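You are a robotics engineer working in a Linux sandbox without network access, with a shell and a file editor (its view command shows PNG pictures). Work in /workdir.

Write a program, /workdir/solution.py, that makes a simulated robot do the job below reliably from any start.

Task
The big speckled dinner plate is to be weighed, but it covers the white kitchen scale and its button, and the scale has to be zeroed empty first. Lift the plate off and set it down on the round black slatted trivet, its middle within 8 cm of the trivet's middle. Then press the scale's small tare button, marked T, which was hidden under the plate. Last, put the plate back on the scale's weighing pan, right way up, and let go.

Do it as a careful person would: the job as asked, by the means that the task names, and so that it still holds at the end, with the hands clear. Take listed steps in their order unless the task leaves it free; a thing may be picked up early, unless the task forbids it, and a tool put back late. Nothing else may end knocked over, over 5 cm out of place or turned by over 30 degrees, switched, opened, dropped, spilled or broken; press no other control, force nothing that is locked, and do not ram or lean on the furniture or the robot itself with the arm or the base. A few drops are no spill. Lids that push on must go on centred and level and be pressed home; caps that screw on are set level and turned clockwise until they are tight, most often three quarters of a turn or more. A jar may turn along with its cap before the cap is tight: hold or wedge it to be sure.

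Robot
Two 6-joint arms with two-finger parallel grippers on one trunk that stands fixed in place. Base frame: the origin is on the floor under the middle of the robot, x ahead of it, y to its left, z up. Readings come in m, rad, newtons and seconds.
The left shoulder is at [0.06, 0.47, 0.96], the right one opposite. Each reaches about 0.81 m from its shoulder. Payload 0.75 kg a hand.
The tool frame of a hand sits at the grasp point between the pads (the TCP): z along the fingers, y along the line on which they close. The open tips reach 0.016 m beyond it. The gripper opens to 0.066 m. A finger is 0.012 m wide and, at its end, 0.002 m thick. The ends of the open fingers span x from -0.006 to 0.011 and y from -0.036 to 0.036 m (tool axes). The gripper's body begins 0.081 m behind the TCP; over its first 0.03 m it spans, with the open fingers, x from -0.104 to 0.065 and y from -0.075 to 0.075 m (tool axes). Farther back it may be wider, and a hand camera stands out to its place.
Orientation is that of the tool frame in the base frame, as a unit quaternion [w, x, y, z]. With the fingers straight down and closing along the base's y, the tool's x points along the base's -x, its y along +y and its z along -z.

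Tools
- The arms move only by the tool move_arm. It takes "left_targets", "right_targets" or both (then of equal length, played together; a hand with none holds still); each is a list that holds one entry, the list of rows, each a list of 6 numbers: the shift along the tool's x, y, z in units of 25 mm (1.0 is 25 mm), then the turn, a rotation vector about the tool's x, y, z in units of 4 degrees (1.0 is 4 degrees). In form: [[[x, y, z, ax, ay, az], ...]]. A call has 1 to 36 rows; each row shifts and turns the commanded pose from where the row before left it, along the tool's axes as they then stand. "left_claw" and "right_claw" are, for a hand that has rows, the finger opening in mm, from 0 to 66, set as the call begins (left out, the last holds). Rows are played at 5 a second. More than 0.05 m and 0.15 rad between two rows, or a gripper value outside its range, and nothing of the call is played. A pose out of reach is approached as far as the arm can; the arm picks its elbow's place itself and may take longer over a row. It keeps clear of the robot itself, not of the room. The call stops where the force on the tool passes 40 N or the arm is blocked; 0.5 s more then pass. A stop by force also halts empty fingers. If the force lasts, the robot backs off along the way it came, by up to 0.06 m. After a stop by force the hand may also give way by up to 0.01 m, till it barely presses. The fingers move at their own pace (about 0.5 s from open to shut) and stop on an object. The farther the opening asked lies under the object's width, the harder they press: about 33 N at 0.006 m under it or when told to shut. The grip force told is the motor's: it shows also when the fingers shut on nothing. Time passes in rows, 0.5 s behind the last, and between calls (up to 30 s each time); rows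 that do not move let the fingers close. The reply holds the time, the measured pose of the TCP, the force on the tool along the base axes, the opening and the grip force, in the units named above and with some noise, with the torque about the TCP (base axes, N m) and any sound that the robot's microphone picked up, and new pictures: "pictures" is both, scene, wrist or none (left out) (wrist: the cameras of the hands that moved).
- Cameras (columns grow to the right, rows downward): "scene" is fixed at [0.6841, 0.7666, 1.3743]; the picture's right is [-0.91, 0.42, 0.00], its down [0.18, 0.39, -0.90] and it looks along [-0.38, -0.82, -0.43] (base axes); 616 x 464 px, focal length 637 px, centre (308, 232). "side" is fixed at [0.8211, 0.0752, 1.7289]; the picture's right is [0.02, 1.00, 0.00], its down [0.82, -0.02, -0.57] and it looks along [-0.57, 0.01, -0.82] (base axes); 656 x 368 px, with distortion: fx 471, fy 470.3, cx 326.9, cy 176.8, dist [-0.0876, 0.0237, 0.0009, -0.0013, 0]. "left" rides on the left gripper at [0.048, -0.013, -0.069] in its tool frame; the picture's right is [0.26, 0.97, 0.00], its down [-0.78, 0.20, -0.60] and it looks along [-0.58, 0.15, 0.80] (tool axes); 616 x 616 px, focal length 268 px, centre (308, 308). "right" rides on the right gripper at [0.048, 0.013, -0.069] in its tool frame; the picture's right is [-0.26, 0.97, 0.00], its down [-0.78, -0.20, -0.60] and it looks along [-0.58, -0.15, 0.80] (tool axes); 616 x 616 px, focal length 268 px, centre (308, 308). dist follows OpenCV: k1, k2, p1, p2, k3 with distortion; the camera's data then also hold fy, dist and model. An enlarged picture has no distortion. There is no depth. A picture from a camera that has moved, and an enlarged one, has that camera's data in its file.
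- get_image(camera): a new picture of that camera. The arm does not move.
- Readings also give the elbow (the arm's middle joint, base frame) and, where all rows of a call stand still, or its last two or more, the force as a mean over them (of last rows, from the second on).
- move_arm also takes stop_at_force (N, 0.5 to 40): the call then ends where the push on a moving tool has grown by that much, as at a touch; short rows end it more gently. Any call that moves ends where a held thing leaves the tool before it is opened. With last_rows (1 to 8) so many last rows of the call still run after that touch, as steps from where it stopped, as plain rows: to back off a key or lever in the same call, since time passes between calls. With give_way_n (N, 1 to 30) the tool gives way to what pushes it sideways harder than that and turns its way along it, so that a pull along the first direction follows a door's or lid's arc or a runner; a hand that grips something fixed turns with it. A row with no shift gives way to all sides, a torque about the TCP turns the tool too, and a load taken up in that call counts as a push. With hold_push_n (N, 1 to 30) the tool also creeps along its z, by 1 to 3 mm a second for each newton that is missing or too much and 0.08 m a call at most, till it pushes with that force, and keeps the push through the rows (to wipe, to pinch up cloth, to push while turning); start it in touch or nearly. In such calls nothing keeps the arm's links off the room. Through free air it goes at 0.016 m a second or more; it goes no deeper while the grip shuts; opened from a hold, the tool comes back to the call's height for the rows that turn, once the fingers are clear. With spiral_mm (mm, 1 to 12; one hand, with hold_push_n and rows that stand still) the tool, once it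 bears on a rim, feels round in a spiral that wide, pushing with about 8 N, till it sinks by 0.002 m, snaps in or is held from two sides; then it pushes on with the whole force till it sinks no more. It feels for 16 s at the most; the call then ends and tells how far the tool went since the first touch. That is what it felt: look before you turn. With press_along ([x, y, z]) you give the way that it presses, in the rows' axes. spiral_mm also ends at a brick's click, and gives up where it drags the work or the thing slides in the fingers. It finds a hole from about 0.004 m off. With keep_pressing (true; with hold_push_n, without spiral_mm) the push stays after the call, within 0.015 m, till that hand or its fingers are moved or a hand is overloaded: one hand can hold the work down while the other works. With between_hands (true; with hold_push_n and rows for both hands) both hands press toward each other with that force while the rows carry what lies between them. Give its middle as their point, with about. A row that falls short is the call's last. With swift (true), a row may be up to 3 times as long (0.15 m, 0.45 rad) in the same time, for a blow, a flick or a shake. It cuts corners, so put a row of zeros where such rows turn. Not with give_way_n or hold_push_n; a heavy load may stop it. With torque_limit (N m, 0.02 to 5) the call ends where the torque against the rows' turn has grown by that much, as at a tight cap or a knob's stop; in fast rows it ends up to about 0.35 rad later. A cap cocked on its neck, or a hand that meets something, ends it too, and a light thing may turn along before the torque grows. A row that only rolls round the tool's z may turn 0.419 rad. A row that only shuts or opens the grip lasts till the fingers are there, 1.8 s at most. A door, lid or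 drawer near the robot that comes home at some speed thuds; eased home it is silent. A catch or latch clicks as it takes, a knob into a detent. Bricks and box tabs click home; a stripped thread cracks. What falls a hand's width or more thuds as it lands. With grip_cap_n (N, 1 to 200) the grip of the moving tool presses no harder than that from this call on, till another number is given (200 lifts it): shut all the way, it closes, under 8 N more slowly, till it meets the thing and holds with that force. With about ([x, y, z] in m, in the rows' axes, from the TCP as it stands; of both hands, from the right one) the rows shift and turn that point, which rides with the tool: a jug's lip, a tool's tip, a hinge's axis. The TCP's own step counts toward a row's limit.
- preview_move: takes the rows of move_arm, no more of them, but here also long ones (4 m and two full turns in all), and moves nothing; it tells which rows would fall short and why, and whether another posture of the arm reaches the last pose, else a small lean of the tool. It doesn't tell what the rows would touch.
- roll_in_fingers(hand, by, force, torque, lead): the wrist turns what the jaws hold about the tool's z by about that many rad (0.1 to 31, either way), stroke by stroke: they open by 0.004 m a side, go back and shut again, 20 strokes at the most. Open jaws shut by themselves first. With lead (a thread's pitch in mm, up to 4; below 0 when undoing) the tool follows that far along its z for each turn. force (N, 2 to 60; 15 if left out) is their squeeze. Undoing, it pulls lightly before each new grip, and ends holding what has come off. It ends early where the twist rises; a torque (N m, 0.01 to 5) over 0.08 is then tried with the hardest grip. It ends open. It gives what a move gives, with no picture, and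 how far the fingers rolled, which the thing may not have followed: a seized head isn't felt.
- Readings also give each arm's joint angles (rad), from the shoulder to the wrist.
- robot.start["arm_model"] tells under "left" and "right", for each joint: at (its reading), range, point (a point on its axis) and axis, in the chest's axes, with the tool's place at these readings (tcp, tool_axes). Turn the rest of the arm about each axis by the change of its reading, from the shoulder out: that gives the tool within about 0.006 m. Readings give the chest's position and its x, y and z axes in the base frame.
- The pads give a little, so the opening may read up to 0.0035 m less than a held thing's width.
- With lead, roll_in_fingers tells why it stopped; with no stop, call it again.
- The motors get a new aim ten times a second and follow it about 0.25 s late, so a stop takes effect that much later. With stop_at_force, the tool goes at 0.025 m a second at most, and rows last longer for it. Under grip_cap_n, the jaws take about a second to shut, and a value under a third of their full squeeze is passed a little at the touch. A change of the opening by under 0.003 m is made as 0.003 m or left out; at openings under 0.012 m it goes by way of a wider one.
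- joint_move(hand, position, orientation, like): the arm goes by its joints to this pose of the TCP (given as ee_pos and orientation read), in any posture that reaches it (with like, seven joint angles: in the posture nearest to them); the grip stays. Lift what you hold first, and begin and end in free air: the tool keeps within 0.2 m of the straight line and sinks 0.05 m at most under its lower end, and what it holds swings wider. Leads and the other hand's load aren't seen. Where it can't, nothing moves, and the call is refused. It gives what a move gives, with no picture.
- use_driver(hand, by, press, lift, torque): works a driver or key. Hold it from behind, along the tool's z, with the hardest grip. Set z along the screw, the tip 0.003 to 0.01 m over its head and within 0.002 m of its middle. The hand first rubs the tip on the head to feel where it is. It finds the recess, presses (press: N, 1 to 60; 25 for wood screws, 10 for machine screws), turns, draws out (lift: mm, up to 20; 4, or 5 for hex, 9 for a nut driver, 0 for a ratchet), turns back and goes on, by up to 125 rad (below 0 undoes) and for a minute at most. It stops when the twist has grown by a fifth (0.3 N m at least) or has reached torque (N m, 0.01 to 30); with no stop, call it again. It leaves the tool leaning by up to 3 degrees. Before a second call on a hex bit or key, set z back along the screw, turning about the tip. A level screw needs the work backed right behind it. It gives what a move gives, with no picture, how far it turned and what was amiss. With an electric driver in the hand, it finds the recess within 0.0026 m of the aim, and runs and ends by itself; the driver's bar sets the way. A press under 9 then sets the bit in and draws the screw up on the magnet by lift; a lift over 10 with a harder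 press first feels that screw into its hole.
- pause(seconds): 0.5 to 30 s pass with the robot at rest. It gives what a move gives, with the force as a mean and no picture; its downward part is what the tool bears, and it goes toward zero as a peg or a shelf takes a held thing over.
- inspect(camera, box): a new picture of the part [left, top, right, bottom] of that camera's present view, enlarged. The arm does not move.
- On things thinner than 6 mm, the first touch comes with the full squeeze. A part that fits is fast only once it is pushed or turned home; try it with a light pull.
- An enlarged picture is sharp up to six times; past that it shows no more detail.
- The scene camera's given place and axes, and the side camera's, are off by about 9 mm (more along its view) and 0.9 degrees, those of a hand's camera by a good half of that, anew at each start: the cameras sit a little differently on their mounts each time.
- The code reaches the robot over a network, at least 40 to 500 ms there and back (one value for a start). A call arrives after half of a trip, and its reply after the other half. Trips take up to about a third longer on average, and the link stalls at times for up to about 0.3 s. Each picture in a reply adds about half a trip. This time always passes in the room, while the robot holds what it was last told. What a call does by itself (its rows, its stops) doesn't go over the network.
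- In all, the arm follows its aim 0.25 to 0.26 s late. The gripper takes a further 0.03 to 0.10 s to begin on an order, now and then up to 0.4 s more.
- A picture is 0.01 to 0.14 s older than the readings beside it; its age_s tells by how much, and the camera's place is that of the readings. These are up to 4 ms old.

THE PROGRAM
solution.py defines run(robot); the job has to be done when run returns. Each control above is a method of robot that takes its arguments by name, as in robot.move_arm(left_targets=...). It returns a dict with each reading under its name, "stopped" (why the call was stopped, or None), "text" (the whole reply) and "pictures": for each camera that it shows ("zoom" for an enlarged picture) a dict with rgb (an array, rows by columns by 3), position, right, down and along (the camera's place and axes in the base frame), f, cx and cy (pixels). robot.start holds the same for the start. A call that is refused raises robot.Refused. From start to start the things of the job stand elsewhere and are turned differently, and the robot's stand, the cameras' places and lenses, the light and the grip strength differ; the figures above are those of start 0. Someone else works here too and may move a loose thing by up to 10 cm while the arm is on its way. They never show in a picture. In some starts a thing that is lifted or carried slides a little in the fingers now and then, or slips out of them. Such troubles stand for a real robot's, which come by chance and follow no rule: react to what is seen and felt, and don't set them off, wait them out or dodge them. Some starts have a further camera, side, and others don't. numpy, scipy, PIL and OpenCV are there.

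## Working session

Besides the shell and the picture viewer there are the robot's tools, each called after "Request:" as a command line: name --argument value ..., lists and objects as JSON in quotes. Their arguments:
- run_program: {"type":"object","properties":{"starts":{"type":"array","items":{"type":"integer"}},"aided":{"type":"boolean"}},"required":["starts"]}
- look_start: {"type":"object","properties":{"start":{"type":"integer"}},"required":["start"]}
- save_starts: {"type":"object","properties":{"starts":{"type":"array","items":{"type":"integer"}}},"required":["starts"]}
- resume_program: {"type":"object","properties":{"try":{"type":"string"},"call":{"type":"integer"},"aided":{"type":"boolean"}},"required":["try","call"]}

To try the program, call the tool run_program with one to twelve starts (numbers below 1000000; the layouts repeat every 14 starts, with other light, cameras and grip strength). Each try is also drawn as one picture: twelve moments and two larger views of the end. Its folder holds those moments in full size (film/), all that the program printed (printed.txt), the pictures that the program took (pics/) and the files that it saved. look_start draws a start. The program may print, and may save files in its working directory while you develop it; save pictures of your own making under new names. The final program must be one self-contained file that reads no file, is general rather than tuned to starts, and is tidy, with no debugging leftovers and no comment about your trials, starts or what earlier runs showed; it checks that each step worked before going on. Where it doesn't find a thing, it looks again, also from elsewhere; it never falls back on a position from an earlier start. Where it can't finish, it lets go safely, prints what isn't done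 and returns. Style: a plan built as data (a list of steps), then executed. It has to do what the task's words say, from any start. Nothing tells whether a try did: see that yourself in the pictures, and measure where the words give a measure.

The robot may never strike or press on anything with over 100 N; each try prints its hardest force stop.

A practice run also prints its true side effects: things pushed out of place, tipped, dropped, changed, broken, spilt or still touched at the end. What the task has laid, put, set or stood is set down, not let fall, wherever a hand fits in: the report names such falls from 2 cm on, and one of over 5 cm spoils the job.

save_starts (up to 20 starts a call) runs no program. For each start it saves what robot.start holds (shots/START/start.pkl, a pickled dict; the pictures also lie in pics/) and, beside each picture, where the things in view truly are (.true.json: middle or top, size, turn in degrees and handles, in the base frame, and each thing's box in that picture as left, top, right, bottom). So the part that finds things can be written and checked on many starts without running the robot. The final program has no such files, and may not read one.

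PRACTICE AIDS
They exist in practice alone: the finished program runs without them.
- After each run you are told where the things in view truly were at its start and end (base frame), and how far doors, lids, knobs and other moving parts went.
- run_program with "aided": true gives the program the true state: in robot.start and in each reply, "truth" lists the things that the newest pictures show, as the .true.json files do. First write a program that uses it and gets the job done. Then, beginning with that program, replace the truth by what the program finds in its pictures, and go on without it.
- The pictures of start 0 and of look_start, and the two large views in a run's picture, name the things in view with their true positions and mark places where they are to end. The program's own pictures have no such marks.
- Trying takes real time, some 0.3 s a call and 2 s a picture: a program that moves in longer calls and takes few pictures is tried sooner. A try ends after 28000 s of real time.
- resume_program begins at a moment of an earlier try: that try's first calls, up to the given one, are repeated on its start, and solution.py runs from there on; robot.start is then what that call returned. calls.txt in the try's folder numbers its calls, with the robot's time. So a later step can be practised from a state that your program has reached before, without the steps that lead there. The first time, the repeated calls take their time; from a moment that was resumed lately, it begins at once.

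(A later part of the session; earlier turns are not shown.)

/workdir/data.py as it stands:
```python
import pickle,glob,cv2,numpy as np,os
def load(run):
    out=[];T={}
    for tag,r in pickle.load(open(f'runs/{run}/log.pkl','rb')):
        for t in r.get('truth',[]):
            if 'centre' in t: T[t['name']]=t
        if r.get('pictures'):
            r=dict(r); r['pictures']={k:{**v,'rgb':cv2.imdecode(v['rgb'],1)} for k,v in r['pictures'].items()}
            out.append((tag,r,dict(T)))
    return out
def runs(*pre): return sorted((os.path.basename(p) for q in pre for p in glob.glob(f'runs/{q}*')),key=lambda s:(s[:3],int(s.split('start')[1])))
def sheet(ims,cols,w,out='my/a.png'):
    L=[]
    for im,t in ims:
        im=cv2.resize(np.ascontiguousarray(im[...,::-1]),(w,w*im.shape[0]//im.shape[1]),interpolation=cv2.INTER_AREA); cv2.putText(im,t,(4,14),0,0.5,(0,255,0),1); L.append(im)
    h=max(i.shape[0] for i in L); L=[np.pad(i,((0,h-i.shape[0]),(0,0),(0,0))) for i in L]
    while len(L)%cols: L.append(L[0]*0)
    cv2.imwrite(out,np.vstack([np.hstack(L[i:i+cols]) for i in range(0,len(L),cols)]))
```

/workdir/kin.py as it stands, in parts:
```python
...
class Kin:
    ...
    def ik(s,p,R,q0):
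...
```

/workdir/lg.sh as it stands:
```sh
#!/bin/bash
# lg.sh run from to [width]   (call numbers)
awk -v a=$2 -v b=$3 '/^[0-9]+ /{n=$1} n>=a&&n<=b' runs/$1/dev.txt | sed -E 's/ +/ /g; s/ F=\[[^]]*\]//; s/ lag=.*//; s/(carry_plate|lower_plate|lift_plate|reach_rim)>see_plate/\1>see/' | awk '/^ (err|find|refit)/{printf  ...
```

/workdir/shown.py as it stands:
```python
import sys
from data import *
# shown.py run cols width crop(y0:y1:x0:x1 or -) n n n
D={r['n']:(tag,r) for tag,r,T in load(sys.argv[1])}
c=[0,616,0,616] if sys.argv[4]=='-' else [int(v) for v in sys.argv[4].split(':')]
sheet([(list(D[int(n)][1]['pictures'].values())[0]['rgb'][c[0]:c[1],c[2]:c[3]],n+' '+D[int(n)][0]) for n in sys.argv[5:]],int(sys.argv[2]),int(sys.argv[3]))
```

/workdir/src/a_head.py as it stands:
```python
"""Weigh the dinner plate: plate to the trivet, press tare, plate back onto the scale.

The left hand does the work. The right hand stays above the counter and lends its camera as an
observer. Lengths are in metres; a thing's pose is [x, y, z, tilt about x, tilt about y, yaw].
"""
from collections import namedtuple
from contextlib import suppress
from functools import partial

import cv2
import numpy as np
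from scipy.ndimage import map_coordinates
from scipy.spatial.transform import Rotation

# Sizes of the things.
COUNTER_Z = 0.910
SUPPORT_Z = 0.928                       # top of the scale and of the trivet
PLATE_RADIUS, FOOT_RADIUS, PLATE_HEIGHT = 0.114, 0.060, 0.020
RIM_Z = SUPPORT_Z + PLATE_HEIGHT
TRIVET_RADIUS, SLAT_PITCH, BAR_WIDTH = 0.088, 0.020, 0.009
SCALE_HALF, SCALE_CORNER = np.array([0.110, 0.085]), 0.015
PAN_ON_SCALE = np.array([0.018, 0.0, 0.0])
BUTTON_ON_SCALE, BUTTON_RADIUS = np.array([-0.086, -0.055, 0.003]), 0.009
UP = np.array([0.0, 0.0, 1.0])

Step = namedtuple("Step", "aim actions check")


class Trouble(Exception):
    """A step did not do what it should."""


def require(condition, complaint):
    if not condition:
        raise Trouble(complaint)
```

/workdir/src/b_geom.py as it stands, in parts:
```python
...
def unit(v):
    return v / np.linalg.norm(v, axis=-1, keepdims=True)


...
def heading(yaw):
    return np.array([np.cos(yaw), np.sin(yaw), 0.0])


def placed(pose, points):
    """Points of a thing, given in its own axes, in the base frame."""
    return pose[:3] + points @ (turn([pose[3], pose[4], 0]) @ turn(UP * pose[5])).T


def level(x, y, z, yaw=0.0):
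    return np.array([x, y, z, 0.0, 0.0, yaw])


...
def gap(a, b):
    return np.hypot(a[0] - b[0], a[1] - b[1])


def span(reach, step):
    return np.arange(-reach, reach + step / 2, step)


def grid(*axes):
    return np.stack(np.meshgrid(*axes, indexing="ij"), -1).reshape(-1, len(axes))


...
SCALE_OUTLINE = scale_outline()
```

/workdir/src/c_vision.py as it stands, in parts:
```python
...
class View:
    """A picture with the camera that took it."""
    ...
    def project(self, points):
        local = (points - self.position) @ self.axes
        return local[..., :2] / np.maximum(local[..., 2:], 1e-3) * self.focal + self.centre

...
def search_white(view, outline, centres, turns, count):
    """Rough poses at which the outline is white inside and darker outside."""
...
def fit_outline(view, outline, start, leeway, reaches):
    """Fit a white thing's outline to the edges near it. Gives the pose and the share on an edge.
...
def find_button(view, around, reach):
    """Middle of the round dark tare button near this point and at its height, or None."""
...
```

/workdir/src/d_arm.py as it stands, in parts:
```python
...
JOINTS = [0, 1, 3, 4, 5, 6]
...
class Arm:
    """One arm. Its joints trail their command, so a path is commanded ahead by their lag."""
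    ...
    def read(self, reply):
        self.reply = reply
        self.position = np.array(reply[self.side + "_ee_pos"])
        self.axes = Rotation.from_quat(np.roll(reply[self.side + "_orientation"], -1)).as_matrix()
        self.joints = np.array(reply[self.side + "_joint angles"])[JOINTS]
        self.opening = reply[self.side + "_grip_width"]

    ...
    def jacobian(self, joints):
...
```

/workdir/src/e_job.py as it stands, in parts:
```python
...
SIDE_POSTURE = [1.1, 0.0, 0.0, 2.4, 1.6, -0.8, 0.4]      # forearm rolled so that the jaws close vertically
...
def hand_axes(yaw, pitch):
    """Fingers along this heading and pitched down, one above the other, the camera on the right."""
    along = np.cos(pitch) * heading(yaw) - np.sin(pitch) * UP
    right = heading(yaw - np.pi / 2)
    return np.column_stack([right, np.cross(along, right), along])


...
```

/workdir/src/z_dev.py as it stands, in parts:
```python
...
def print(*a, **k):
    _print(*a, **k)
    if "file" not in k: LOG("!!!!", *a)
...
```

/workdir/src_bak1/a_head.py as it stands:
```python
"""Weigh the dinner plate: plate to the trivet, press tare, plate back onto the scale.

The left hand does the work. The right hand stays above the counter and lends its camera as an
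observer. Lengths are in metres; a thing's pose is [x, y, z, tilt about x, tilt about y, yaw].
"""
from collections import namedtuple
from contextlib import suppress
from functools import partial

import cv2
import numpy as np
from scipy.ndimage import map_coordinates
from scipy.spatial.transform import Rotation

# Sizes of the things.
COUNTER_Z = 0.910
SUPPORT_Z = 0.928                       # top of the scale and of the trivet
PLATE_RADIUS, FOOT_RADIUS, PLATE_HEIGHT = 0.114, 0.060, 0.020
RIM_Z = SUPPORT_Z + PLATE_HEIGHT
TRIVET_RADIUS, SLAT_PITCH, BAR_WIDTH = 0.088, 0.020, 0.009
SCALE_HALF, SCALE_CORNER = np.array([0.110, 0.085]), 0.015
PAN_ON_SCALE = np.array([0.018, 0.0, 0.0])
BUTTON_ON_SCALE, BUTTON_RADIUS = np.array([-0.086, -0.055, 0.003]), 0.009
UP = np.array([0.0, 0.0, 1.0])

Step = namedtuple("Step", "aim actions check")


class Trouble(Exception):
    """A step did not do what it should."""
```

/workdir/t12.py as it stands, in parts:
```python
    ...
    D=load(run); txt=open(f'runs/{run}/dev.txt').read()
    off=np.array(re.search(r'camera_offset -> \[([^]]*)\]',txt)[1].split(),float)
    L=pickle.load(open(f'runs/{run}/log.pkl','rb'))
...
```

```bash
cd /workdir && python rep.py 021 | cut -c1-260; ./lg.sh 021_start2014 76 118 250; ./lg.sh 021_start2018 54 66 250
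```

```text
021_start2001 n=119 gf=34 tilt=8 z=0.973 
021_start2010 n=116 gf=33 tilt=7 z=0.976 
021_start2013 n=113 gf=30 tilt=7 z=0.977 
021_start2014 n=266 gf=34 tilt=9 z=0.979 88:STOP stopped in row 3 (left hand): the force on the tool passed its limit at 40 N (th !While trying to put the plate back on the pan: the left arm stopped: stopped in row 3 !While trying to put the plate back on the 
021_start2015 n=119 gf=26 tilt=17 z=0.975 90:slid+5
021_start2016 n=123 gf=33 tilt=12 z=0.975 
021_start2017 n=113 gf=27 tilt=15 z=0.971 
021_start2018 n=81 gf=28 tilt=14 z=0.971 !While trying to press the tare button: the hand does not see the bare scale !While trying to press the tare button: the button has not clicked !While trying to press the tare button: the hand does not see the bare scal
021_start2019 n=113 gf=33 tilt=6 z=0.979 
021_start2020 n=113 gf=34 tilt=7 z=0.976 
021_start2021 n=113 gf=29 tilt=14 z=0.976 
021_start2022 n=116 gf=33 tilt=8 z=0.979 

76 reach_rim PIC left find_discs -> [ 0.4712 -0.2189 0.9542] [ 2.2 -3.1 -0. ]
77 t=76.6 reach_rim l [0.334, -0.1083, 0.9949] w=0.0238 gf=0.0  err=[-1.1 -0.8 -0.6] rot=[ 0. 0.1 -0.3]
78 t=78.0 reach_rim l [0.3473, -0.1192, 0.9784] w=0.0238 gf=0.1  err=[-1.5 -0.9 0.4] rot=[-0.3 0.1 -0.2]
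79 reach_rim PIC left refit_rim -> [ 0.4674 -0.2225 0.9524] [ 2.2 -3. -0. ]
80 t=79.7 reach_rim l [0.3601, -0.1344, 0.9685] w=0.0238 gf=0.0  err=[-0.7 0.1 0.8] rot=[-0. -0.1 0. ]
81 reach_rim PIC left refit_rim -> [ 0.4675 -0.2223 0.9524] [ 2.2 -2.9 -0. ]
82 reach_rim>see PIC right find_discs -> [ 0.4688 -0.2238 0.9506] [-0.3 -0.2 -0. ]
83 t=81.6 reach_rim l [0.3672, -0.1389, 0.9644] w=0.0238 gf=0.0  err=[ 0.5 -0.1 -0.2] rot=[-0. -0.1 0. ]
84 t=82.8 reach_rim l [0.3778, -0.1478, 0.9576] w=0.0238 gf=0.1  err=[-0.4 0.2 -0.6] rot=[ 0. -0. -0.1]
85 t=84.2 reach_rim l [0.3934, -0.1596, 0.9504] w=0.0238 gf=0.0  err=[ 0.8 -0.2 0.1] rot=[-0. -0. -0.]
86 t=85.8 lift_plate l [0.3942, -0.1612, 0.9551] w=0.0037 gf=33.0 plate=([0.474, -0.22, 0.941], 2, -130.0)
87 t=87.8 lift_plate l [0.3956, -0.1625, 0.985] w=0.0026 gf=33.2 plate=([0.477, -0.22, 0.966], 7, -130.0) err=[ 1.4 -1.3 -10.2] rot=[0.8 0. 0.2]
88 t=89.0 lift_plate l [0.3945, -0.1614, 0.9809] w=0.0026 gf=32.6 stopped in row 3 (left hand): the force on the tool passed its limit at 40 N (the readings are from after the stop); the commanded pose is now the measured one plate=([0.475, -0.219, 0
89 t=89.8 lift_plate l [0.3944, -0.1606, 0.9684] w=0.0026 gf=33.0 plate=([0.475, -0.218, 0.947], 8, -130.0)
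!!!! While trying to put the plate back on the pan: the left arm stopped: stopped in row 3 (left hand): the force on the tool passed its limit at 40 N (the readings are from after the stop); the commanded pose is now the measured one
90 t=90.8 let_go>bears_plate l [0.3943, -0.1609, 0.9678] w=0.0024 gf=32.8 
91 let_go>bears_plate>glimpse_plate>see_plate PIC right find_discs -> [ 0.4727 -0.2252 0.9585] [ 4.6 5.4 -0. ]
92 t=92.6 let_go>lower_plate l [0.3939, -0.1599, 0.9583] w=0.0024 gf=33.2 plate=([0.475, -0.218, 0.943], 4, -130.0) err=[-0.4 1. -0.3] rot=[-0. -0.2 0. ]
93 let_go>lower_plate>glimpse_plate>see_plate PIC right find_discs -> [ 0.4724 -0.2245 0.9551] [ 2.4 3. -0. ]
94 t=94.1 let_go>lower_plate l [0.3937, -0.1597, 0.9571] w=0.0146 gf=0.5 plate=([0.475, -0.218, 0.94], 1, -130.0)
95 t=96.9 let_go>lower_plate l [0.3958, -0.1616, 0.9532] w=0.0145 gf=0.2 plate=([0.475, -0.219, 0.939], 0, -129.0) err=[ 0.4 0.2 -0.2] rot=[-0.1 -0.1 0.1]
96 t=98.1 let_go>lower_plate l [0.3974, -0.162, 0.9551] w=0.0245 gf=0.1 
97 t=99.3 let_go>lower_plate l [0.3957, -0.162, 0.9499] w=0.0245 gf=0.0  err=[ 0.3 -0.2 -0.5] rot=[ 0.1 0.2 -0. ]
98 let_go>clear_hand>leave_rim>glimpse_plate>see_plate PIC right find_discs -> [ 0.4719 -0.2253 0.9505] [-0.4 -0.4 0. ]
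99 t=100.6 let_go>clear_hand>leave_rim l [0.3888, -0.1583, 0.9588] w=0.0245 gf=0.0  err=[-1. -1. 6.4] rot=[-0.6 -0.3 -0.1]
100 let_go>clear_hand>leave_rim>glimpse_plate>see_plate PIC right find_discs -> [ 0.472 -0.2254 0.9505] [-0.4 -0.4 0. ]
101 t=102.1 let_go>clear_hand>leave_rim l [0.3822, -0.1519, 0.9622] w=0.0245 gf=0.0  err=[-0.2 -0.6 6.6] rot=[-0.2 -0.2 -0.1]
102 let_go>clear_hand>leave_rim>glimpse_plate>see_plate PIC right find_discs -> [ 0.4719 -0.2253 0.9504] [-0.5 -0.4 0. ]
103 t=103.6 let_go>clear_hand>leave_rim l [0.3726, -0.1441, 0.9656] w=0.0245 gf=0.1  err=[ 0.6 -1.1 5.6] rot=[-0.4 -0.3 -0.1]
104 let_go>clear_hand>leave_rim>glimpse_plate>see_plate PIC right find_discs -> [ 0.4719 -0.2252 0.9504] [-0.4 -0.4 0. ]
105 t=105.2 let_go>clear_hand>leave_rim l [0.3545, -0.1296, 0.9694] w=0.0245 gf=0.0  err=[-0.5 -0.2 2.1] rot=[-0.2 -0.2 -0.1]
106 let_go>clear_hand>leave_rim>glimpse_plate>see_plate PIC right find_discs -> [ 0.4719 -0.2252 0.9504] [-0.4 -0.4 0. ]
107 t=107.2 let_go>clear_hand>leave_rim l [0.3385, -0.1184, 1.0597] w=0.0245 gf=0.0  err=[-1.2 -0.7 4. ] rot=[-0.3 0. 0. ]
108 t=108.2 let_go>clear_hand l [0.3381, -0.1191, 1.0716] w=0.0245 gf=0.1  err=[-0.4 -0.7 1.8] rot=[ 0. -0.1 -0.1]
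109 t=109.7 let_go>clear_hand l [0.3385, -0.1188, 1.0732] w=0.066 gf=0.1 
110 check_on_pan>see_plate PIC right find_discs -> [ 0.4719 -0.2253 0.9505] [-0.4 -0.4 0. ]
!!!! While trying to put the plate back on the pan: the plate is not at its place
111 see_scale PIC right find_scale -> [0.5265 0.1938 0.9262] [ 0.1 0.2 -1.2]
112 reach_rim>see PIC right find_discs -> [ 0.4719 -0.2252 0.9507] [-0.4 -0.3 0. ]
113 reach_rim>heading_for PREVIEW every row is in reach
114 t=111.7 reach_rim l [0.3248, -0.1001, 1.0608] w=0.066 gf=0.0  err=[-0.1 1.5 -1.6] rot=[0.5 0.1 0.2]
115 reach_rim PIC left find_discs -> [ 0.4743 -0.22 0.9539] [ 2.2 -3.1 0. ]
116 t=113.7 reach_rim l [0.3378, -0.1083, 0.9936] w=0.0236 gf=0.1  err=[-0.5 0.4 -1.7] rot=[-0.2 0.2 -0.1]
117 t=115.0 reach_rim l [0.3514, -0.1195, 0.9754] w=0.0236 gf=0.1  err=[-0.5 -0. -2.4] rot=[ 0.5 0.3 -0.1]
118 reach_rim PIC left refit_rim -> [ 0.4705 -0.2239 0.9523] [ 2.2 -3.1 -0. ]


54 leave_rim>glimpse_plate>see_plate PIC right find_discs -> [ 0.4197 -0.0356 0.9496] [-0.3 0. 0. ]
55 t=55.9 leave_rim l [0.2761, 0.0541, 1.0485] w=0.0238 gf=0.0  err=[ 0.6 -1.4 -1. ] rot=[ 0.1 -0.2 -0.1]
56 check_on_trivet>see_plate PIC right find_discs -> [ 0.4197 -0.0357 0.9497] [-0.4 0. 0. ]
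57 see_scale PIC right find_scale -> [0.4864 0.2375 0.9261] [ 0.1 0.2 -3.1]
58 t=59.5 reach_button l [0.3805, 0.2718, 1.0525] w=0.0658 gf=0.0  err=[-1.8 0.8 -0.4] rot=[ 0. -0.1 -0.1]
59 reach_button PIC left find_scale -> None
!!!! While trying to press the tare button: the hand does not see the bare scale
60 t=60.8 let_go>clear_hand l [0.3802, 0.2724, 1.0555] w=0.0658 gf=0.0  err=[-0.3 0.6 -1.1] rot=[ 0.1 0.2 -0.1]
61 t=61.6 let_go>clear_hand l [0.3803, 0.2724, 1.0559] w=0.0658 gf=0.0 
!!!! While trying to press the tare button: the button has not clicked
62 see_scale PIC right find_scale -> [0.4865 0.2377 0.9257] [ 0.2 0.1 -3. ]
63 t=63.1 reach_button l [0.3826, 0.2711, 1.0515] w=0.0658 gf=0.1  err=[ 0.1 0. -0.9] rot=[ 0.1 0.1 -0.1]
64 reach_button PIC left find_scale -> None
!!!! While trying to press the tare button: the hand does not see the bare scale
65 t=64.4 let_go>clear_hand l [0.3833, 0.2715, 1.0573] w=0.0658 gf=0.2  err=[0.7 0.4 0.7] rot=[0.1 0.1 0. ]
66 t=65.2 let_go>clear_hand l [0.3834, 0.2714, 1.0576] w=0.0658 gf=0.1 
!!!! While trying to press the tare button: the button has not clicked
```

```bash
cd /workdir && grep -E "^(8[4-9]|2[4-7]|3[0-9]|4[0-9]|5[0-2]) t=" runs/021_start2014/dev.txt | sed -E 's/ +/ /g' | cut -c1-170; grep -A1 -E "^(87|86|85) t=" runs/021_start2014/dev.txt | grep err; python shown.py 021_start2018 2 616 - 57 59; python - <<'EOF'
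import pickle
L=pickle.load(open('/workdir/runs/021_start2014/log.pkl','rb'))
for tag,r in L:
    if r['n'] in (44,45,85,86,87,88,89): print(r['n'],r.get('left_joint angles'),r.get('left_elbow'),r.get('left_ft_torque'))
EOF
```

```text
24 t=23.5 reach_rim l [0.401, 0.1969, 0.9528] w=0.0236 gf=0.1 F=[-6.8, 7.1, 3.5] 
25 t=25.1 lift_plate l [0.4027, 0.1963, 0.9552] w=0.0041 gf=33.0 F=[-5.9, 8.4, 3.6] plate=([0.501, 0.204, 0.94], 1, -90.0)
26 t=26.9 lift_plate l [0.4019, 0.1946, 0.998] w=0.0026 gf=32.8 F=[8.2, -10.7, -9.4] plate=([0.501, 0.204, 0.979], 5, -90.0)
32 t=31.7 carry_plate>steer l [0.3681, 0.0538, 0.9802] w=0.0027 gf=32.4 F=[-5.5, 13.5, -1.8] plate=([0.466, 0.035, 0.962], 5, -106.0)
35 t=34.0 carry_plate>steer l [0.3735, -0.0159, 0.9767] w=0.0027 gf=33.3 F=[-5.2, 14.7, 1.0] plate=([0.468, -0.048, 0.958], 6, -114.0)
38 t=36.2 carry_plate>steer l [0.3827, -0.0863, 0.9768] w=0.0027 gf=33.0 F=[-7.3, 15.9, -0.1] plate=([0.472, -0.131, 0.96], 5, -122.0)
41 t=38.5 carry_plate>steer l [0.3915, -0.1611, 0.9756] w=0.0027 gf=33.1 F=[-9.0, 20.7, -0.4] plate=([0.473, -0.218, 0.96], 5, -130.0)
43 t=40.7 lower_plate l [0.3915, -0.161, 0.956] w=0.0026 gf=33.1 F=[0.9, -2.5, 3.4] plate=([0.473, -0.218, 0.943], 4, -130.0)
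45 t=42.1 lower_plate l [0.3916, -0.161, 0.9557] w=0.0138 gf=0.7 F=[0.5, -4.9, 2.2] plate=([0.473, -0.218, 0.94], 1, -130.0)
46 t=45.2 lower_plate l [0.3929, -0.1612, 0.953] w=0.0136 gf=0.1 F=[-6.5, 16.8, 0.4] plate=([0.473, -0.218, 0.939], 0, -130.0)
47 t=46.4 lower_plate l [0.3943, -0.1603, 0.9526] w=0.0236 gf=0.0 F=[-4.9, 15.3, -0.1] 
48 t=47.3 lower_plate l [0.3918, -0.1622, 0.9493] w=0.0236 gf=0.0 F=[-5.9, 18.2, 5.0] 
50 t=48.7 leave_rim l [0.3821, -0.1613, 0.9589] w=0.0236 gf=0.1 F=[8.4, -21.2, -5.1] 
52 t=50.2 leave_rim l [0.3768, -0.1538, 0.9606] w=0.0236 gf=0.0 F=[7.7, -20.0, -4.6] 
84 t=82.8 reach_rim l [0.3778, -0.1478, 0.9576] w=0.0238 gf=0.1 F=[-6.7, 17.7, 3.0] 
85 t=84.2 reach_rim l [0.3934, -0.1596, 0.9504] w=0.0238 gf=0.0 F=[-8.5, 18.7, 2.6] 
86 t=85.8 lift_plate l [0.3942, -0.1612, 0.9551] w=0.0037 gf=33.0 F=[-2.1, 5.1, 4.2] plate=([0.474, -0.22, 0.941], 2, -130.0)
87 t=87.8 lift_plate l [0.3956, -0.1625, 0.985] w=0.0026 gf=33.2 F=[13.9, -31.1, -14.5] plate=([0.477, -0.22, 0.966], 7, -130.0)
88 t=89.0 lift_plate l [0.3945, -0.1614, 0.9809] w=0.0026 gf=32.6 F=[-1.7, 4.8, -0.5] stopped in row 3 (left hand): the force on the tool passed its limit at 40 N (the re
89 t=89.8 lift_plate l [0.3944, -0.1606, 0.9684] w=0.0026 gf=33.0 F=[0.5, 0.3, 1.5] plate=([0.475, -0.218, 0.947], 8, -130.0)
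      err=[ 0.8 -0.2  0.1] rot=[-0. -0. -0.] lag=[ 1.  9. 17. -5.  0.  9.]
      err=[  1.4  -1.3 -10.2] rot=[0.8 0.  0.2] lag=[ -3. 100. -19.  33.   7. -24.]
44 None None None
45 [1.229, 0.845, 0.0, 1.152, 1.216, -0.569, 0.471] [0.1482, 0.2219, 1.1151] [0.03, 0.16, -0.02]
85 [1.218, 0.836, 0.0, 1.03, 1.878, -0.525, -0.183] [0.1509, 0.224, 1.1171] [0.16, -0.14, 0.37]
86 [1.218, 0.836, 0.0, 1.019, 1.876, -0.525, -0.188] [0.1509, 0.224, 1.1171] [-0.32, -0.35, 0.0]
87 [1.225, 0.806, 0.0, 1.086, 1.473, -0.534, 0.169] [0.147, 0.2269, 1.1239] [0.2, 0.56, -0.37]
88 [1.225, 0.806, 0.0, 1.093, 1.485, -0.532, 0.169] [0.147, 0.2279, 1.1249] [0.24, 0.14, 0.07]
89 [1.225, 0.82, 0.0, 1.096, 1.492, -0.532, 0.173] [0.148, 0.2251, 1.121] [0.15, 0.0, 0.18]
```

View /workdir/my/a.png

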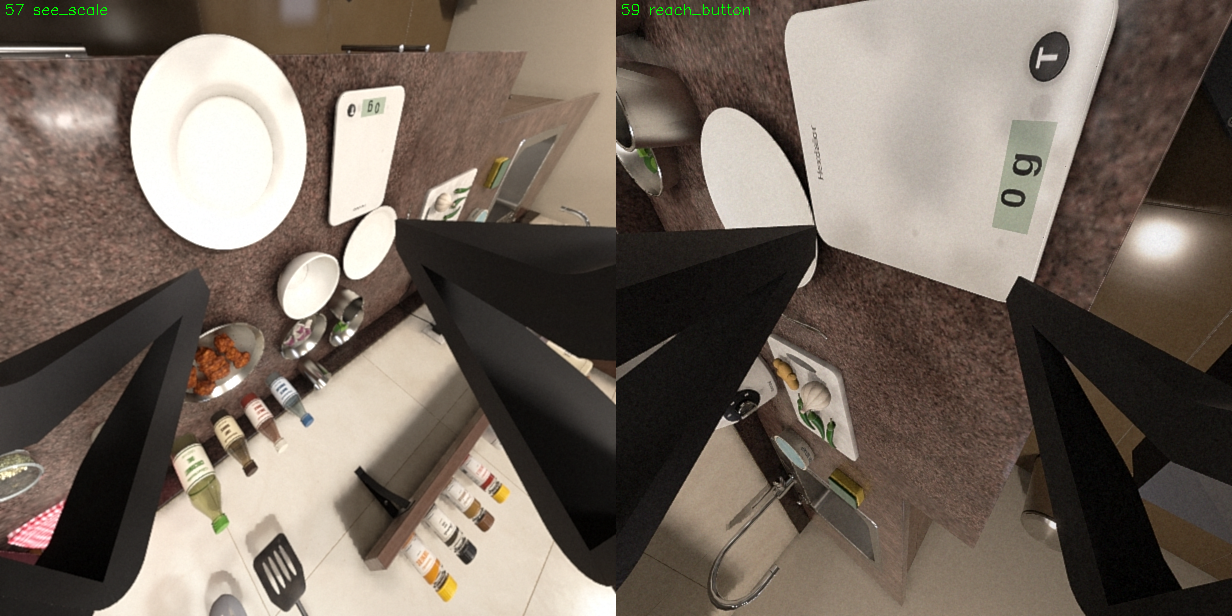

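```bash
cd /workdir && cat > t16.py <<'EOF'
import sys,re,numpy as np
from data import runs
rows=[]
for run in runs(*sys.argv[1:]):
    best=(0,); first=None
    for l in open(f'runs/{run}/dev.txt'):
        h=re.match(r'(\d+) t=\S+ (\S+) l (\[[^]]*\]) w=\S+ gf=\S+ F=(\[[^]]*\])',l)
        if h and 'press' not in h[2]:
            p=np.array(eval(h[3])); F=np.linalg.norm(eval(h[4]))
            if F>best[0]: best=(F,h[1],h[2],np.hypot(p[0]-0.06,p[1]-0.47))
    rows.append((best,run))
rows.sort(reverse=True)
for b,run in rows[:26]: print(run,int(run.split('start')[1])%14,f'{b[0]:.1f} {b[1]} {b[2]} r={b[3]:.3f}')
print(np.percentile([b[0] for b,r in rows],[10,50,90]),len(rows))
EOF
python t16.py 012 013 016 017 019 021
```

```text
021_start2014 12 40.2 241 lift_plate r=0.714
012_start20 6 32.4 68 lift_plate r=0.646
013_start34 6 31.5 66 lift_plate r=0.643
012_start31 3 29.4 70 carry_plate>steer r=0.639
016_start1020 12 28.7 74 lift_plate r=0.713
017_start26 12 28.5 121 lift_plate r=0.715
013_start36 8 27.2 66 lift_plate r=0.587
012_start26 12 27.0 66 lift_plate r=0.707
019_start2008 6 27.0 83 lift_plate r=0.632
012_start22 8 26.4 67 lift_plate r=0.591
021_start2022 6 26.2 84 lift_plate r=0.633
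016_start1014 6 26.2 75 lift_plate r=0.630
012_start28 0 25.4 36 leave_rim r=0.609
013_start35 7 25.1 68 carry_plate>steer r=0.574
021_start2015 13 24.8 84 lift_plate r=0.582
016_start1025 3 23.9 75 lift_plate r=0.625
019_start2005 3 23.9 80 lift_plate r=0.623
012_start25 11 23.8 68 lift_plate r=0.553
017_start28 0 23.5 72 reach_rim r=0.518
012_start21 7 23.4 67 lift_plate r=0.584
021_start2010 8 23.4 84 lift_plate r=0.578
017_start27 13 23.4 78 lift_plate r=0.577
021_start2016 0 23.3 88 lift_plate r=0.579
019_start2002 0 23.2 86 lift_plate r=0.584
012_start27 13 23.2 36 leave_rim r=0.583
017_start32 4 23.0 69 lower_plate r=0.450
[18.69895517 22.29602592 27.0983705 ] 68
```

```bash
cd /workdir && cat kin.py | head -50; cat > t17.py <<'EOF'
import pickle,glob,sys
exec(open('src/a_head.py').read()+open('src/b_geom.py').read()+open('src/c_vision.py').read()+open('src/d_arm.py').read())
np.set_printoptions(precision=2,suppress=True,linewidth=200)
st=pickle.load(open(glob.glob('shots/*/start.pkl')[0],'rb'))
class R: start=st
arm=Arm(R,'left')
for run,ns in (('021_start2014',(24,26,32,41,43,50,52,85,87,88,89)),('013_start34',(21,23,64,66,68)),('016_start1020',(24,26,72,74,77))):
    print(run)
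    for tag,r in pickle.load(open(f'runs/{run}/log.pkl','rb')):
        if r['n'] in ns and 'left_ft_force' in r:
            q=np.array(r['left_joint angles'])[JOINTS]
            print(r['n'],tag[:14],q,np.array(r['left_ft_force']),arm.jacobian(q).T@np.r_[r['left_ft_force'],r['left_ft_torque']])
EOF
python t17.py
```

```text
import numpy as np
from scipy.spatial.transform import Rotation as Rot
from scipy.optimize import least_squares
class Kin:
    def __init__(s, model, chest=(0,0,0.96)):
        s.at=np.array(model['at']); s.range=np.array(model['range']); s.pt=np.array(model['point'])+chest
        s.ax=np.array(model['axis']); s.tcp=np.array(model['tcp'])+chest
        s.R=Rot.from_matrix(np.array(model['tool_axes']).T).as_matrix()
    def fk(s,q,all=False):
        R=np.eye(3); t=np.zeros(3); pts=[]
        for i in range(7):
            pts.append(R@s.pt[i]+t)
            n=np.linalg.norm(s.ax[i])
            if n==0: continue
            Ri=Rot.from_rotvec(s.ax[i]/n*(q[i]-s.at[i])).as_matrix()
            t=t+R@(s.pt[i]-Ri@s.pt[i]); R=R@Ri
        if all: return R@s.tcp+t,R@s.R,pts
        return R@s.tcp+t,R@s.R
    def ik(s,p,R,q0):
        idx=[0,1,3,4,5,6]
        def res(x):
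            q=np.zeros(7); q[idx]=x
            pp,RR=s.fk(q)
            return np.r_[pp-p,0.2*Rot.from_matrix(RR@R.T).as_rotvec()]
        lo,hi=s.range[idx].T
        r=least_squares(res,np.clip(np.array(q0)[idx],lo+1e-3,hi-1e-3),bounds=(lo,hi))
        q=np.zeros(7); q[idx]=r.x
        return q,np.linalg.norm(r.fun)
def side_R(yaw,pitch,yup):
    z=np.array([np.cos(yaw)*np.cos(pitch),np.sin(yaw)*np.cos(pitch),-np.sin(pitch)])
    x=np.array([-np.sin(yaw),np.cos(yaw),0])*(1 if yup else -1)
    return np.c_[x,np.cross(z,x),z]
if __name__=='__main__':
    import pickle
    np.set_printoptions(precision=2,suppress=True,linewidth=200)
    d=pickle.load(open('shots/0/start.pkl','rb'))
    K=Kin(d['arm_model']['left'])
    for name,c in [('plate0',(0.449,0.255)),('plate4',(0.399,0.255)),('plate6',(0.399,0.055)),('plate3',(0.499,0.155)),('triv4',(0.356,0.033)),('triv6',(0.395,-0.168)),('triv12',(0.48,-0.214)),('triv0',(0.446,-0.076))]:
        for yaw in (0,-15,-30,-45):
            out=[]
            for yup in (1,0):
                R=side_R(np.radians(yaw),np.radians(20),yup)
                p=np.r_[np.array(c)-0.1*np.array([np.cos(np.radians(yaw)),np.sin(np.radians(yaw))]),0.943]
                best=[]
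                for q0 in ([0.8,0,0,0.8,0.8,-0.8,0.8],[0.8,0,0,0.8,0.8,-0.8,-2.3],[0.8,0,0,0.8,-2.3,0.8,-2.3],[0.8,0,0,0.8,-2.3,0.8,0.8],[0.8,0,0,0.8,-0.8,-0.8,-0.8],[0.8,0,0,0.8,-0.8,-0.8,2.3]):
                    q,e=K.ik(p,R,q0)
                    if e<1e-3 and not any(np.allclose(q,b,atol=0.01) for b in best): best.append(q)
                out.append(str([b[[0,1,3,4,5,6]].round(2).tolist() for b in best]))
            print(name,yaw,*out)
021_start2014
24 reach_rim [ 1.06  0.17  2.21  1.5  -0.96  0.68] [-6.8  7.1  3.5] [-0.93 -1.34  1.77  0.82 -1.57  0.03]
26 lift_plate [ 1.09  0.14  2.22  1.36 -1.09  0.74] [  8.2 -10.7  -9.4] [ 1.56  4.58 -0.2   0.02  3.3   0.06]
32 carry_plate>st [ 1.25  0.36  1.95  1.29 -1.01  0.72] [-5.5 13.5 -1.8] [-2.29  0.64  4.14  2.17 -1.37  0.12]
41 carry_plate>st [ 1.23  0.81  1.13  1.33 -0.55  0.36] [-9.  20.7 -0.4] [-1.53  0.13  3.7   0.91 -1.86 -0.08]
43 lower_plate [ 1.23  0.84  1.15  1.23 -0.57  0.46] [ 0.9 -2.5  3.4] [ 0.65 -2.09 -1.61 -0.26  0.45  0.07]
50 leave_rim [ 1.24  0.81  1.07  1.8  -0.53 -0.08] [  8.4 -21.2  -5.1] [ 1.84  3.5  -1.53 -0.11  2.61  0.08]
52 leave_rim [ 1.24  0.78  1.13  1.75 -0.53 -0.02] [  7.7 -20.   -4.6] [ 1.66  3.18 -1.68 -0.16  2.32  0.1 ]
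85 reach_rim [ 1.22  0.84  1.03  1.88 -0.53 -0.18] [-8.5 18.7  2.6] [-1.26 -1.54  2.36  0.31 -2.39 -0.05]
87 lift_plate [ 1.23  0.81  1.09  1.47 -0.53  0.17] [ 13.9 -31.1 -14.5] [ 2.01 11.51  2.18  0.65  3.89  0.11]
88 lift_plate [ 1.23  0.81  1.09  1.49 -0.53  0.17] [-1.7  4.8 -0.5] [-0.6   0.52  1.23  0.28 -0.47 -0.08]
89 lift_plate [ 1.23  0.82  1.1   1.49 -0.53  0.17] [0.5 0.3 1.5] [-0.6  -0.92 -0.51 -0.12 -0.35 -0.07]
013_start34
21 lift_plate [ 1.42  0.34  1.92  1.77 -1.14  0.59] [-2.1 11.9  3.2] [-1.89 -1.69  1.99  0.58 -2.17  0.22]
64 reach_rim [ 1.45  0.79  1.1   1.89 -1.03  0.11] [-4.1 24.   0.8] [-3.59 -0.2   4.1   1.39 -4.45  0.14]
66 lift_plate [ 1.47  0.76  1.13  1.67 -1.08  0.24] [  3.2 -30.2  -8.3] [ 4.98  6.35 -1.06  0.15  5.37  0.04]
68 carry_plate>st [ 1.49  0.76  1.14  1.68 -1.09  0.23] [  3.3 -28.8  -9. ] [ 4.89  6.63 -0.75  0.01  5.75 -0.07]
016_start1020
24 reach_rim [ 1.06  0.18  2.21  1.49 -0.96  0.7 ] [-6.9  8.5  2.3] [-1.41 -0.85  2.48  1.15 -1.65  0.05]
26 lift_plate [ 1.09  0.15  2.23  1.35 -1.1   0.78] [  8.2 -11.6 -10.8] [ 1.88  5.09 -0.08 -0.01  3.64  0.04]
72 reach_rim [ 1.22  0.82  1.06  1.85 -0.51 -0.14] [-5.3 17.   2.5] [-2.48 -1.57  1.94  0.36 -2.15  0.1 ]
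74 lift_plate [ 1.23  0.79  1.11  1.43 -0.54  0.23] [ 10.6 -24.8  -9.8] [2.   8.2  1.12 0.39 3.23 0.1 ]
77 carry_plate>st [ 1.24  0.78  1.14  1.41 -0.55  0.26] [  9.4 -23.8  -9.7] [2.04 7.93 1.07 0.4  3.12 0.11]
```

```bash
cd /workdir && cat > t18.py <<'EOF'
import pickle,glob
from kin import *
exec(open('src/a_head.py').read()+open('src/b_geom.py').read()+open('src/c_vision.py').read()+open('src/d_arm.py').read()+open('src/e_job.py').read())
np.set_printoptions(precision=2,suppress=True,linewidth=200)
st=pickle.load(open('shots/0/start.pkl','rb'))
class R: start=st
arm=Arm(R,'left'); K=Kin(st['arm_model']['left']); print(K.range.T, arm.shoulder)
for name,c,shifts in (('L12',(0.468,-0.214),(0,0.03)),('L6',(0.386,-0.17),(0,0.015)),('L3',(0.474,-0.085),(0,))):
  for sh in shifts:
    c2=np.array(c)+sh*unit(arm.shoulder[:2]-c); az=np.degrees(np.arctan2(*(c2-arm.shoulder[:2])[::-1]))
    for d in (30,20,15,10,5):
        yaw=np.radians(az+d); qs=[]
        q=[1.2,0.8,0,1.1,1.6,-0.5,0.1]
        for z,p,r in ((0.95,24,0.1),(0.99,13,0.098)):
            q,e=K.ik(np.r_[c2-r*heading(yaw)[:2],z],hand_axes(yaw,np.radians(p)),q); qs.append(q[JOINTS])
        J=arm.jacobian(qs[1])[:3,:3]
        F=np.linalg.solve(J.T,[0,1,0])
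        print(name,sh,f'az={az:.0f} d={d} wrist={gap(np.r_[c2,0]-0.29*heading(yaw),arm.shoulder):.3f}',qs[0],qs[1],f'amp={np.linalg.norm(F):.2f} e={e:.4f}')
EOF
python t18.py
```

```text
[[-3.05 -1.82  0.    0.03 -3.05 -1.83 -3.05]
 [ 3.05  1.22  0.    3.11  3.05  2.2   3.05]] [0.06 0.47 0.96]
L12 0 az=-59 d=30 wrist=0.564 [ 1.28  0.93  0.85  1.97 -0.76 -0.14] [ 1.3   0.89  0.91  1.66 -0.76  0.1 ] amp=4.91 e=0.0000
L12 0 az=-59 d=20 wrist=0.533 [ 1.21  0.79  1.1   1.85 -0.5  -0.08] [ 1.22  0.76  1.16  1.42 -0.53  0.3 ] amp=4.09 e=0.0000
L12 0 az=-59 d=15 wrist=0.522 [ 1.17  0.75  1.18  1.79 -0.37 -0.07] [ 1.18  0.71  1.24  1.25 -0.42  0.44] amp=3.92 e=0.0000
L12 0 az=-59 d=10 wrist=0.513 [ 1.13  0.72  1.24  1.74 -0.25 -0.06] [ 1.13  0.68  1.3   1.   -0.32  0.66] amp=3.82 e=0.0000
L12 0 az=-59 d=5 wrist=0.508 [ 1.08  0.71  1.27  1.71 -0.12 -0.08] [ 1.08  0.67  1.33  0.6  -0.24  1.01] amp=3.76 e=0.0000
L12 0.03 az=-59 d=30 wrist=0.535 [ 1.3   0.8   1.1   1.84 -0.74  0.03] [ 1.31  0.76  1.15  1.55 -0.77  0.26] amp=4.11 e=0.0000
L12 0.03 az=-59 d=20 wrist=0.504 [ 1.22  0.69  1.3   1.68 -0.49  0.12] [ 1.23  0.65  1.35  1.29 -0.56  0.47] amp=3.71 e=0.0000
L12 0.03 az=-59 d=15 wrist=0.492 [ 1.18  0.65  1.37  1.57 -0.37  0.18] [ 1.19  0.62  1.42  1.1  -0.46  0.62] amp=3.61 e=0.0000
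L12 0.03 az=-59 d=10 wrist=0.483 [ 1.13  0.63  1.42  1.41 -0.25  0.28] [ 1.14  0.59  1.47  0.84 -0.37  0.83] amp=3.55 e=0.0000
L12 0.03 az=-59 d=5 wrist=0.478 [ 1.08  0.61  1.45  1.09 -0.14  0.54] [ 1.09  0.57  1.5   0.47 -0.31  1.15] amp=3.52 e=0.0000
L6 0 az=-63 d=30 wrist=0.489 [ 1.39  0.64  1.4   1.69 -0.73  0.24] [ 1.4   0.61  1.44  1.43 -0.81  0.44] amp=3.59 e=0.0000
L6 0 az=-63 d=20 wrist=0.457 [ 1.31  0.54  1.57  1.47 -0.51  0.37] [ 1.32  0.51  1.61  1.15 -0.62  0.65] amp=3.42 e=0.0000
L6 0 az=-63 d=15 wrist=0.444 [ 1.26  0.51  1.63  1.3  -0.4   0.48] [ 1.27  0.48  1.67  0.95 -0.53  0.8 ] amp=3.37 e=0.0000
L6 0 az=-63 d=10 wrist=0.436 [ 1.21  0.49  1.67  1.05 -0.3   0.66] [ 1.22  0.45  1.71  0.69 -0.45  1.  ] amp=3.34 e=0.0000
L6 0 az=-63 d=5 wrist=0.430 [ 1.16  0.47  1.7   0.65 -0.22  0.99] [ 1.16  0.44  1.74  0.37 -0.4   1.26] amp=3.32 e=0.0000
L6 0.015 az=-63 d=30 wrist=0.475 [ 1.4   0.59  1.48  1.66 -0.74  0.3 ] [ 1.41  0.57  1.51  1.4  -0.82  0.49] amp=3.51 e=0.0000
L6 0.015 az=-63 d=20 wrist=0.442 [ 1.32  0.5   1.64  1.41 -0.52  0.43] [ 1.33  0.47  1.68  1.11 -0.63  0.69] amp=3.37 e=0.0000
L6 0.015 az=-63 d=15 wrist=0.430 [ 1.27  0.47  1.7   1.23 -0.41  0.55] [ 1.28  0.44  1.74  0.91 -0.55  0.84] amp=3.34 e=0.0000
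L6 0.015 az=-63 d=10 wrist=0.421 [ 1.21  0.45  1.74  0.98 -0.32  0.74] [ 1.22  0.41  1.78  0.66 -0.48  1.03] amp=3.31 e=0.0000
L6 0.015 az=-63 d=5 wrist=0.415 [ 1.16  0.43  1.77  0.58 -0.24  1.06] [ 1.16  0.4   1.81  0.35 -0.43  1.28] amp=3.30 e=0.0000
L3 0 az=-53 d=30 wrist=0.464 [ 1.24  0.56  1.54  1.63 -0.74  0.33] [ 1.25  0.54  1.57  1.39 -0.83  0.52] amp=3.46 e=0.0000
L3 0 az=-53 d=20 wrist=0.431 [ 1.15  0.47  1.69  1.38 -0.53  0.48] [ 1.16  0.44  1.73  1.09 -0.65  0.72] amp=3.35 e=0.0000
L3 0 az=-53 d=15 wrist=0.419 [ 1.1   0.44  1.75  1.19 -0.43  0.59] [ 1.11  0.41  1.79  0.89 -0.57  0.87] amp=3.32 e=0.0000
L3 0 az=-53 d=10 wrist=0.410 [ 1.05  0.42  1.79  0.93 -0.33  0.79] [ 1.05  0.39  1.83  0.65 -0.5   1.05] amp=3.30 e=0.0000
L3 0 az=-53 d=5 wrist=0.404 [ 0.99  0.4   1.82  0.54 -0.26  1.1 ] [ 0.99  0.37  1.86  0.34 -0.45  1.29] amp=3.28 e=0.0000
```

```bash
cd /workdir && cat > t19.py <<'EOF'
import sys,time,re
from data import *
exec(open('src/a_head.py').read()+open('src/b_geom.py').read()+open('src/c_vision.py').read())
np.set_printoptions(precision=3,suppress=True,linewidth=200)
run='021_start2018'
print(re.findall(r'camera_offset.*',open(f'runs/{run}/dev.txt').read()))
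off=np.array([float(v) for v in re.findall(r'camera_offset -> \[([^]]*)\]',open(f'runs/{run}/dev.txt').read())[0].split()])
for tag,r,T in load(run):
    if r['n']==59:
        v=View(r['pictures']['left']); print(v.white,v.position)
        around=level(0.47,0.285,0.913)
        centres = grid(around[0] + span(0.06, 0.012), around[1] + span(0.06, 0.012), [around[2]])
        turns = [(0, 0, yaw) for yaw in np.radians(np.arange(-90, 90, 10))]
        im=r['pictures']['left']['rgb'].copy()
        for i,start in enumerate(search_white(v, SCALE_OUTLINE, centres, turns, 4)):
            pose,share=fit_outline(v, SCALE_OUTLINE, start, [0.05, 0.05, 0.03, 0.1, 0.1, 0.3], (16, 10, 6, 3, 2))
            print(start,pose,share,find_button(v, placed(pose, BUTTON_ON_SCALE), 0.01))
            cv2.polylines(im,[v.project(placed(pose,SCALE_OUTLINE)).astype(np.int32)],True,[(255,0,0),(0,255,0),(0,0,255),(255,255,0)][i],1)
        cv2.imwrite('my/a.png',im[...,::-1])
EOF
python t19.py; grep -E "find_discs|refit" runs/021_start2018/dev.txt | head -9
```

```text
['camera_offset -> [-0.007   0.0036  0.007 ]']
210.652 [0.349 0.23  1.12 ]
[0.482 0.249 0.913 0.    0.    0.   ] [ 0.482  0.242  0.934 -0.035  0.136  0.078] 0.5083333333333333 None
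[ 0.446  0.237  0.913  0.     0.    -1.571] [ 0.444  0.218  0.929  0.003  0.041 -1.543] 0.39166666666666666 None
[0.518 0.249 0.913 0.    0.    0.   ] [ 0.509  0.253  0.913 -0.028  0.046  0.029] 0.35 None
[0.47  0.285 0.913 0.    0.    0.175] [ 0.468  0.282  0.924 -0.071 -0.018  0.025] 0.3 None
      find_discs -> [0.4591 0.2234 0.9246] [-2.   2.3  0. ]
      find_discs -> [0.4612 0.2374 0.9435] [-0.5  0.7 -0. ]
      find_discs -> [0.4447 0.2519 0.9421] [-3.2  1.9 -0. ]
      find_discs -> [0.4646 0.2393 0.9483] [-0.   0.1 -0. ]
      find_discs -> [0.4416 0.2803 0.9212] [ 0.2  4.2 -0. ]
      refit_rim -> [0.4458 0.2829 0.9299] [-0.   3.9  0. ]
      refit_rim -> [0.4493 0.2839 0.9314] [-0.3  3.5  0. ]
      find_discs -> [0.4646 0.2401 0.9478] [ 0.1  0.1 -0. ]
      find_discs -> [0.4641 0.2364 0.9746] [ 3.7 11.9  0. ]
```

```bash
cd /workdir && cat > t20.py <<'EOF'
import pickle,glob
from kin import *
exec(open('src/a_head.py').read()+open('src/b_geom.py').read()+open('src/c_vision.py').read()+open('src/d_arm.py').read()+open('src/e_job.py').read())
np.set_printoptions(precision=2,suppress=True,linewidth=200)
st=pickle.load(open('shots/0/start.pkl','rb'))
K=Kin(st['arm_model']['left'])
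cam=np.array([0.048,-0.013,-0.069]); C=np.array([[0.26,0.97,0],[-0.78,0.2,-0.6],[-0.58,0.15,0.8]]).T
for off,yaw,pitch in (((0,0.04,0.14),-10,60),((0,0.015,0.16),-10,60),((0,0.015,0.18),-10,60),((0.0,0.02,0.16),-20,52),((-0.01,0.015,0.16),-15,52),((0.0,0.03,0.15),-25,50)):
    out=[]
    for p0 in ((0.399,0.255),(0.399,0.055),(0.499,0.155),(0.449,0.255)):
        sc=level(p0[0]+0.022,p0[1],0.928); P=placed(sc,BUTTON_ON_SCALE)+off; A=hand_axes(*np.radians([yaw,pitch]))
        q,e=K.ik(P,A,SIDE_POSTURE); out.append(f'{q[5]:.2f}'+('!' if e>1e-3 else ''))
    L=(placed(sc,SCALE_OUTLINE)-P-A@cam)@A@C; px=L[:,:2]/L[:,2:]*268+308
    print(off,yaw,pitch,out,px.min(0).round(),px.max(0).round())
EOF
python t20.py
```

```text
(0, 0.04, 0.14) -10 60 ['-1.11', '-1.34', '-1.17', '-1.07'] [200.  92.] [474. 338.]
(0, 0.015, 0.16) -10 60 ['-1.19', '-1.47', '-1.28', '-1.15'] [219. 130.] [458. 348.]
(0, 0.015, 0.18) -10 60 ['-1.25', '-1.54', '-1.35', '-1.22'] [233. 132.] [460. 338.]
(0.0, 0.02, 0.16) -20 52 ['-0.98', '-1.20', '-1.01', '-0.92'] [252. 154.] [486. 367.]
(-0.01, 0.015, 0.16) -15 52 ['-1.05', '-1.28', '-1.07', '-0.98'] [247. 158.] [471. 363.]
(0.0, 0.03, 0.15) -25 50 ['-0.86', '-1.05', '-0.87', '-0.81'] [252. 137.] [491. 370.]
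```

```bash
cd /workdir && cat > t21.py <<'EOF'
import sys,re,numpy as np
from data import runs
np.set_printoptions(precision=1,suppress=True,linewidth=200)
def vec(l):
    m=re.search(r'-> \[([^]]*)\] \[([^]]*)\]',l)
    return None if not m else np.r_[[1000*float(v) for v in m[1].split()],[float(v) for v in m[2].split()][:2]]
A=[];B=[]
for run in runs(*sys.argv[1:]):
    tag=''; d={}
    for l in open(f'runs/{run}/dev.txt'):
        m=re.match(r'(\d+) (?:t=\S+ )?(\S+)',l)
        if m: tag=m[2]; continue
        v=vec(l)
        if v is None: continue
        if tag=='ready_hand': d.setdefault('ready',v)
        if tag=='reach_rim>see_plate': d.setdefault('plate',v)
        if tag=='reach_rim' and 'refit' in l: d.setdefault('grasp',v)
        if tag=='see_scale': d.setdefault('scale',v)
        if tag=='reach_button': d.setdefault('hs',v)
    if len(d)==5:
        A.append((d['hs']-d['scale'])-(d['ready']-d['plate'])); B.append((d['hs']-d['scale'])-(d['grasp']-d['plate']))
A=np.array(A);B=np.array(B); print(len(A)); print('ready',A.mean(0),A.std(0),abs(A).max(0)); print('grasp',B.mean(0),B.std(0),abs(B).max(0))
EOF
python t21.py 016 017 018 019 021
```

```text
47
ready [ 0.8  1.4 -0.6 -0.7  0.3] [1.5 3.1 1.5 0.4 0.2] [ 6.5 15.7  4.6  1.7  0.6]
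grasp [-1.  -1.2 -1.2 -0.9  0.4] [ 8.9 17.8  6.9  1.9  1.1] [21.8 37.2 17.   5.3  2.7]
```

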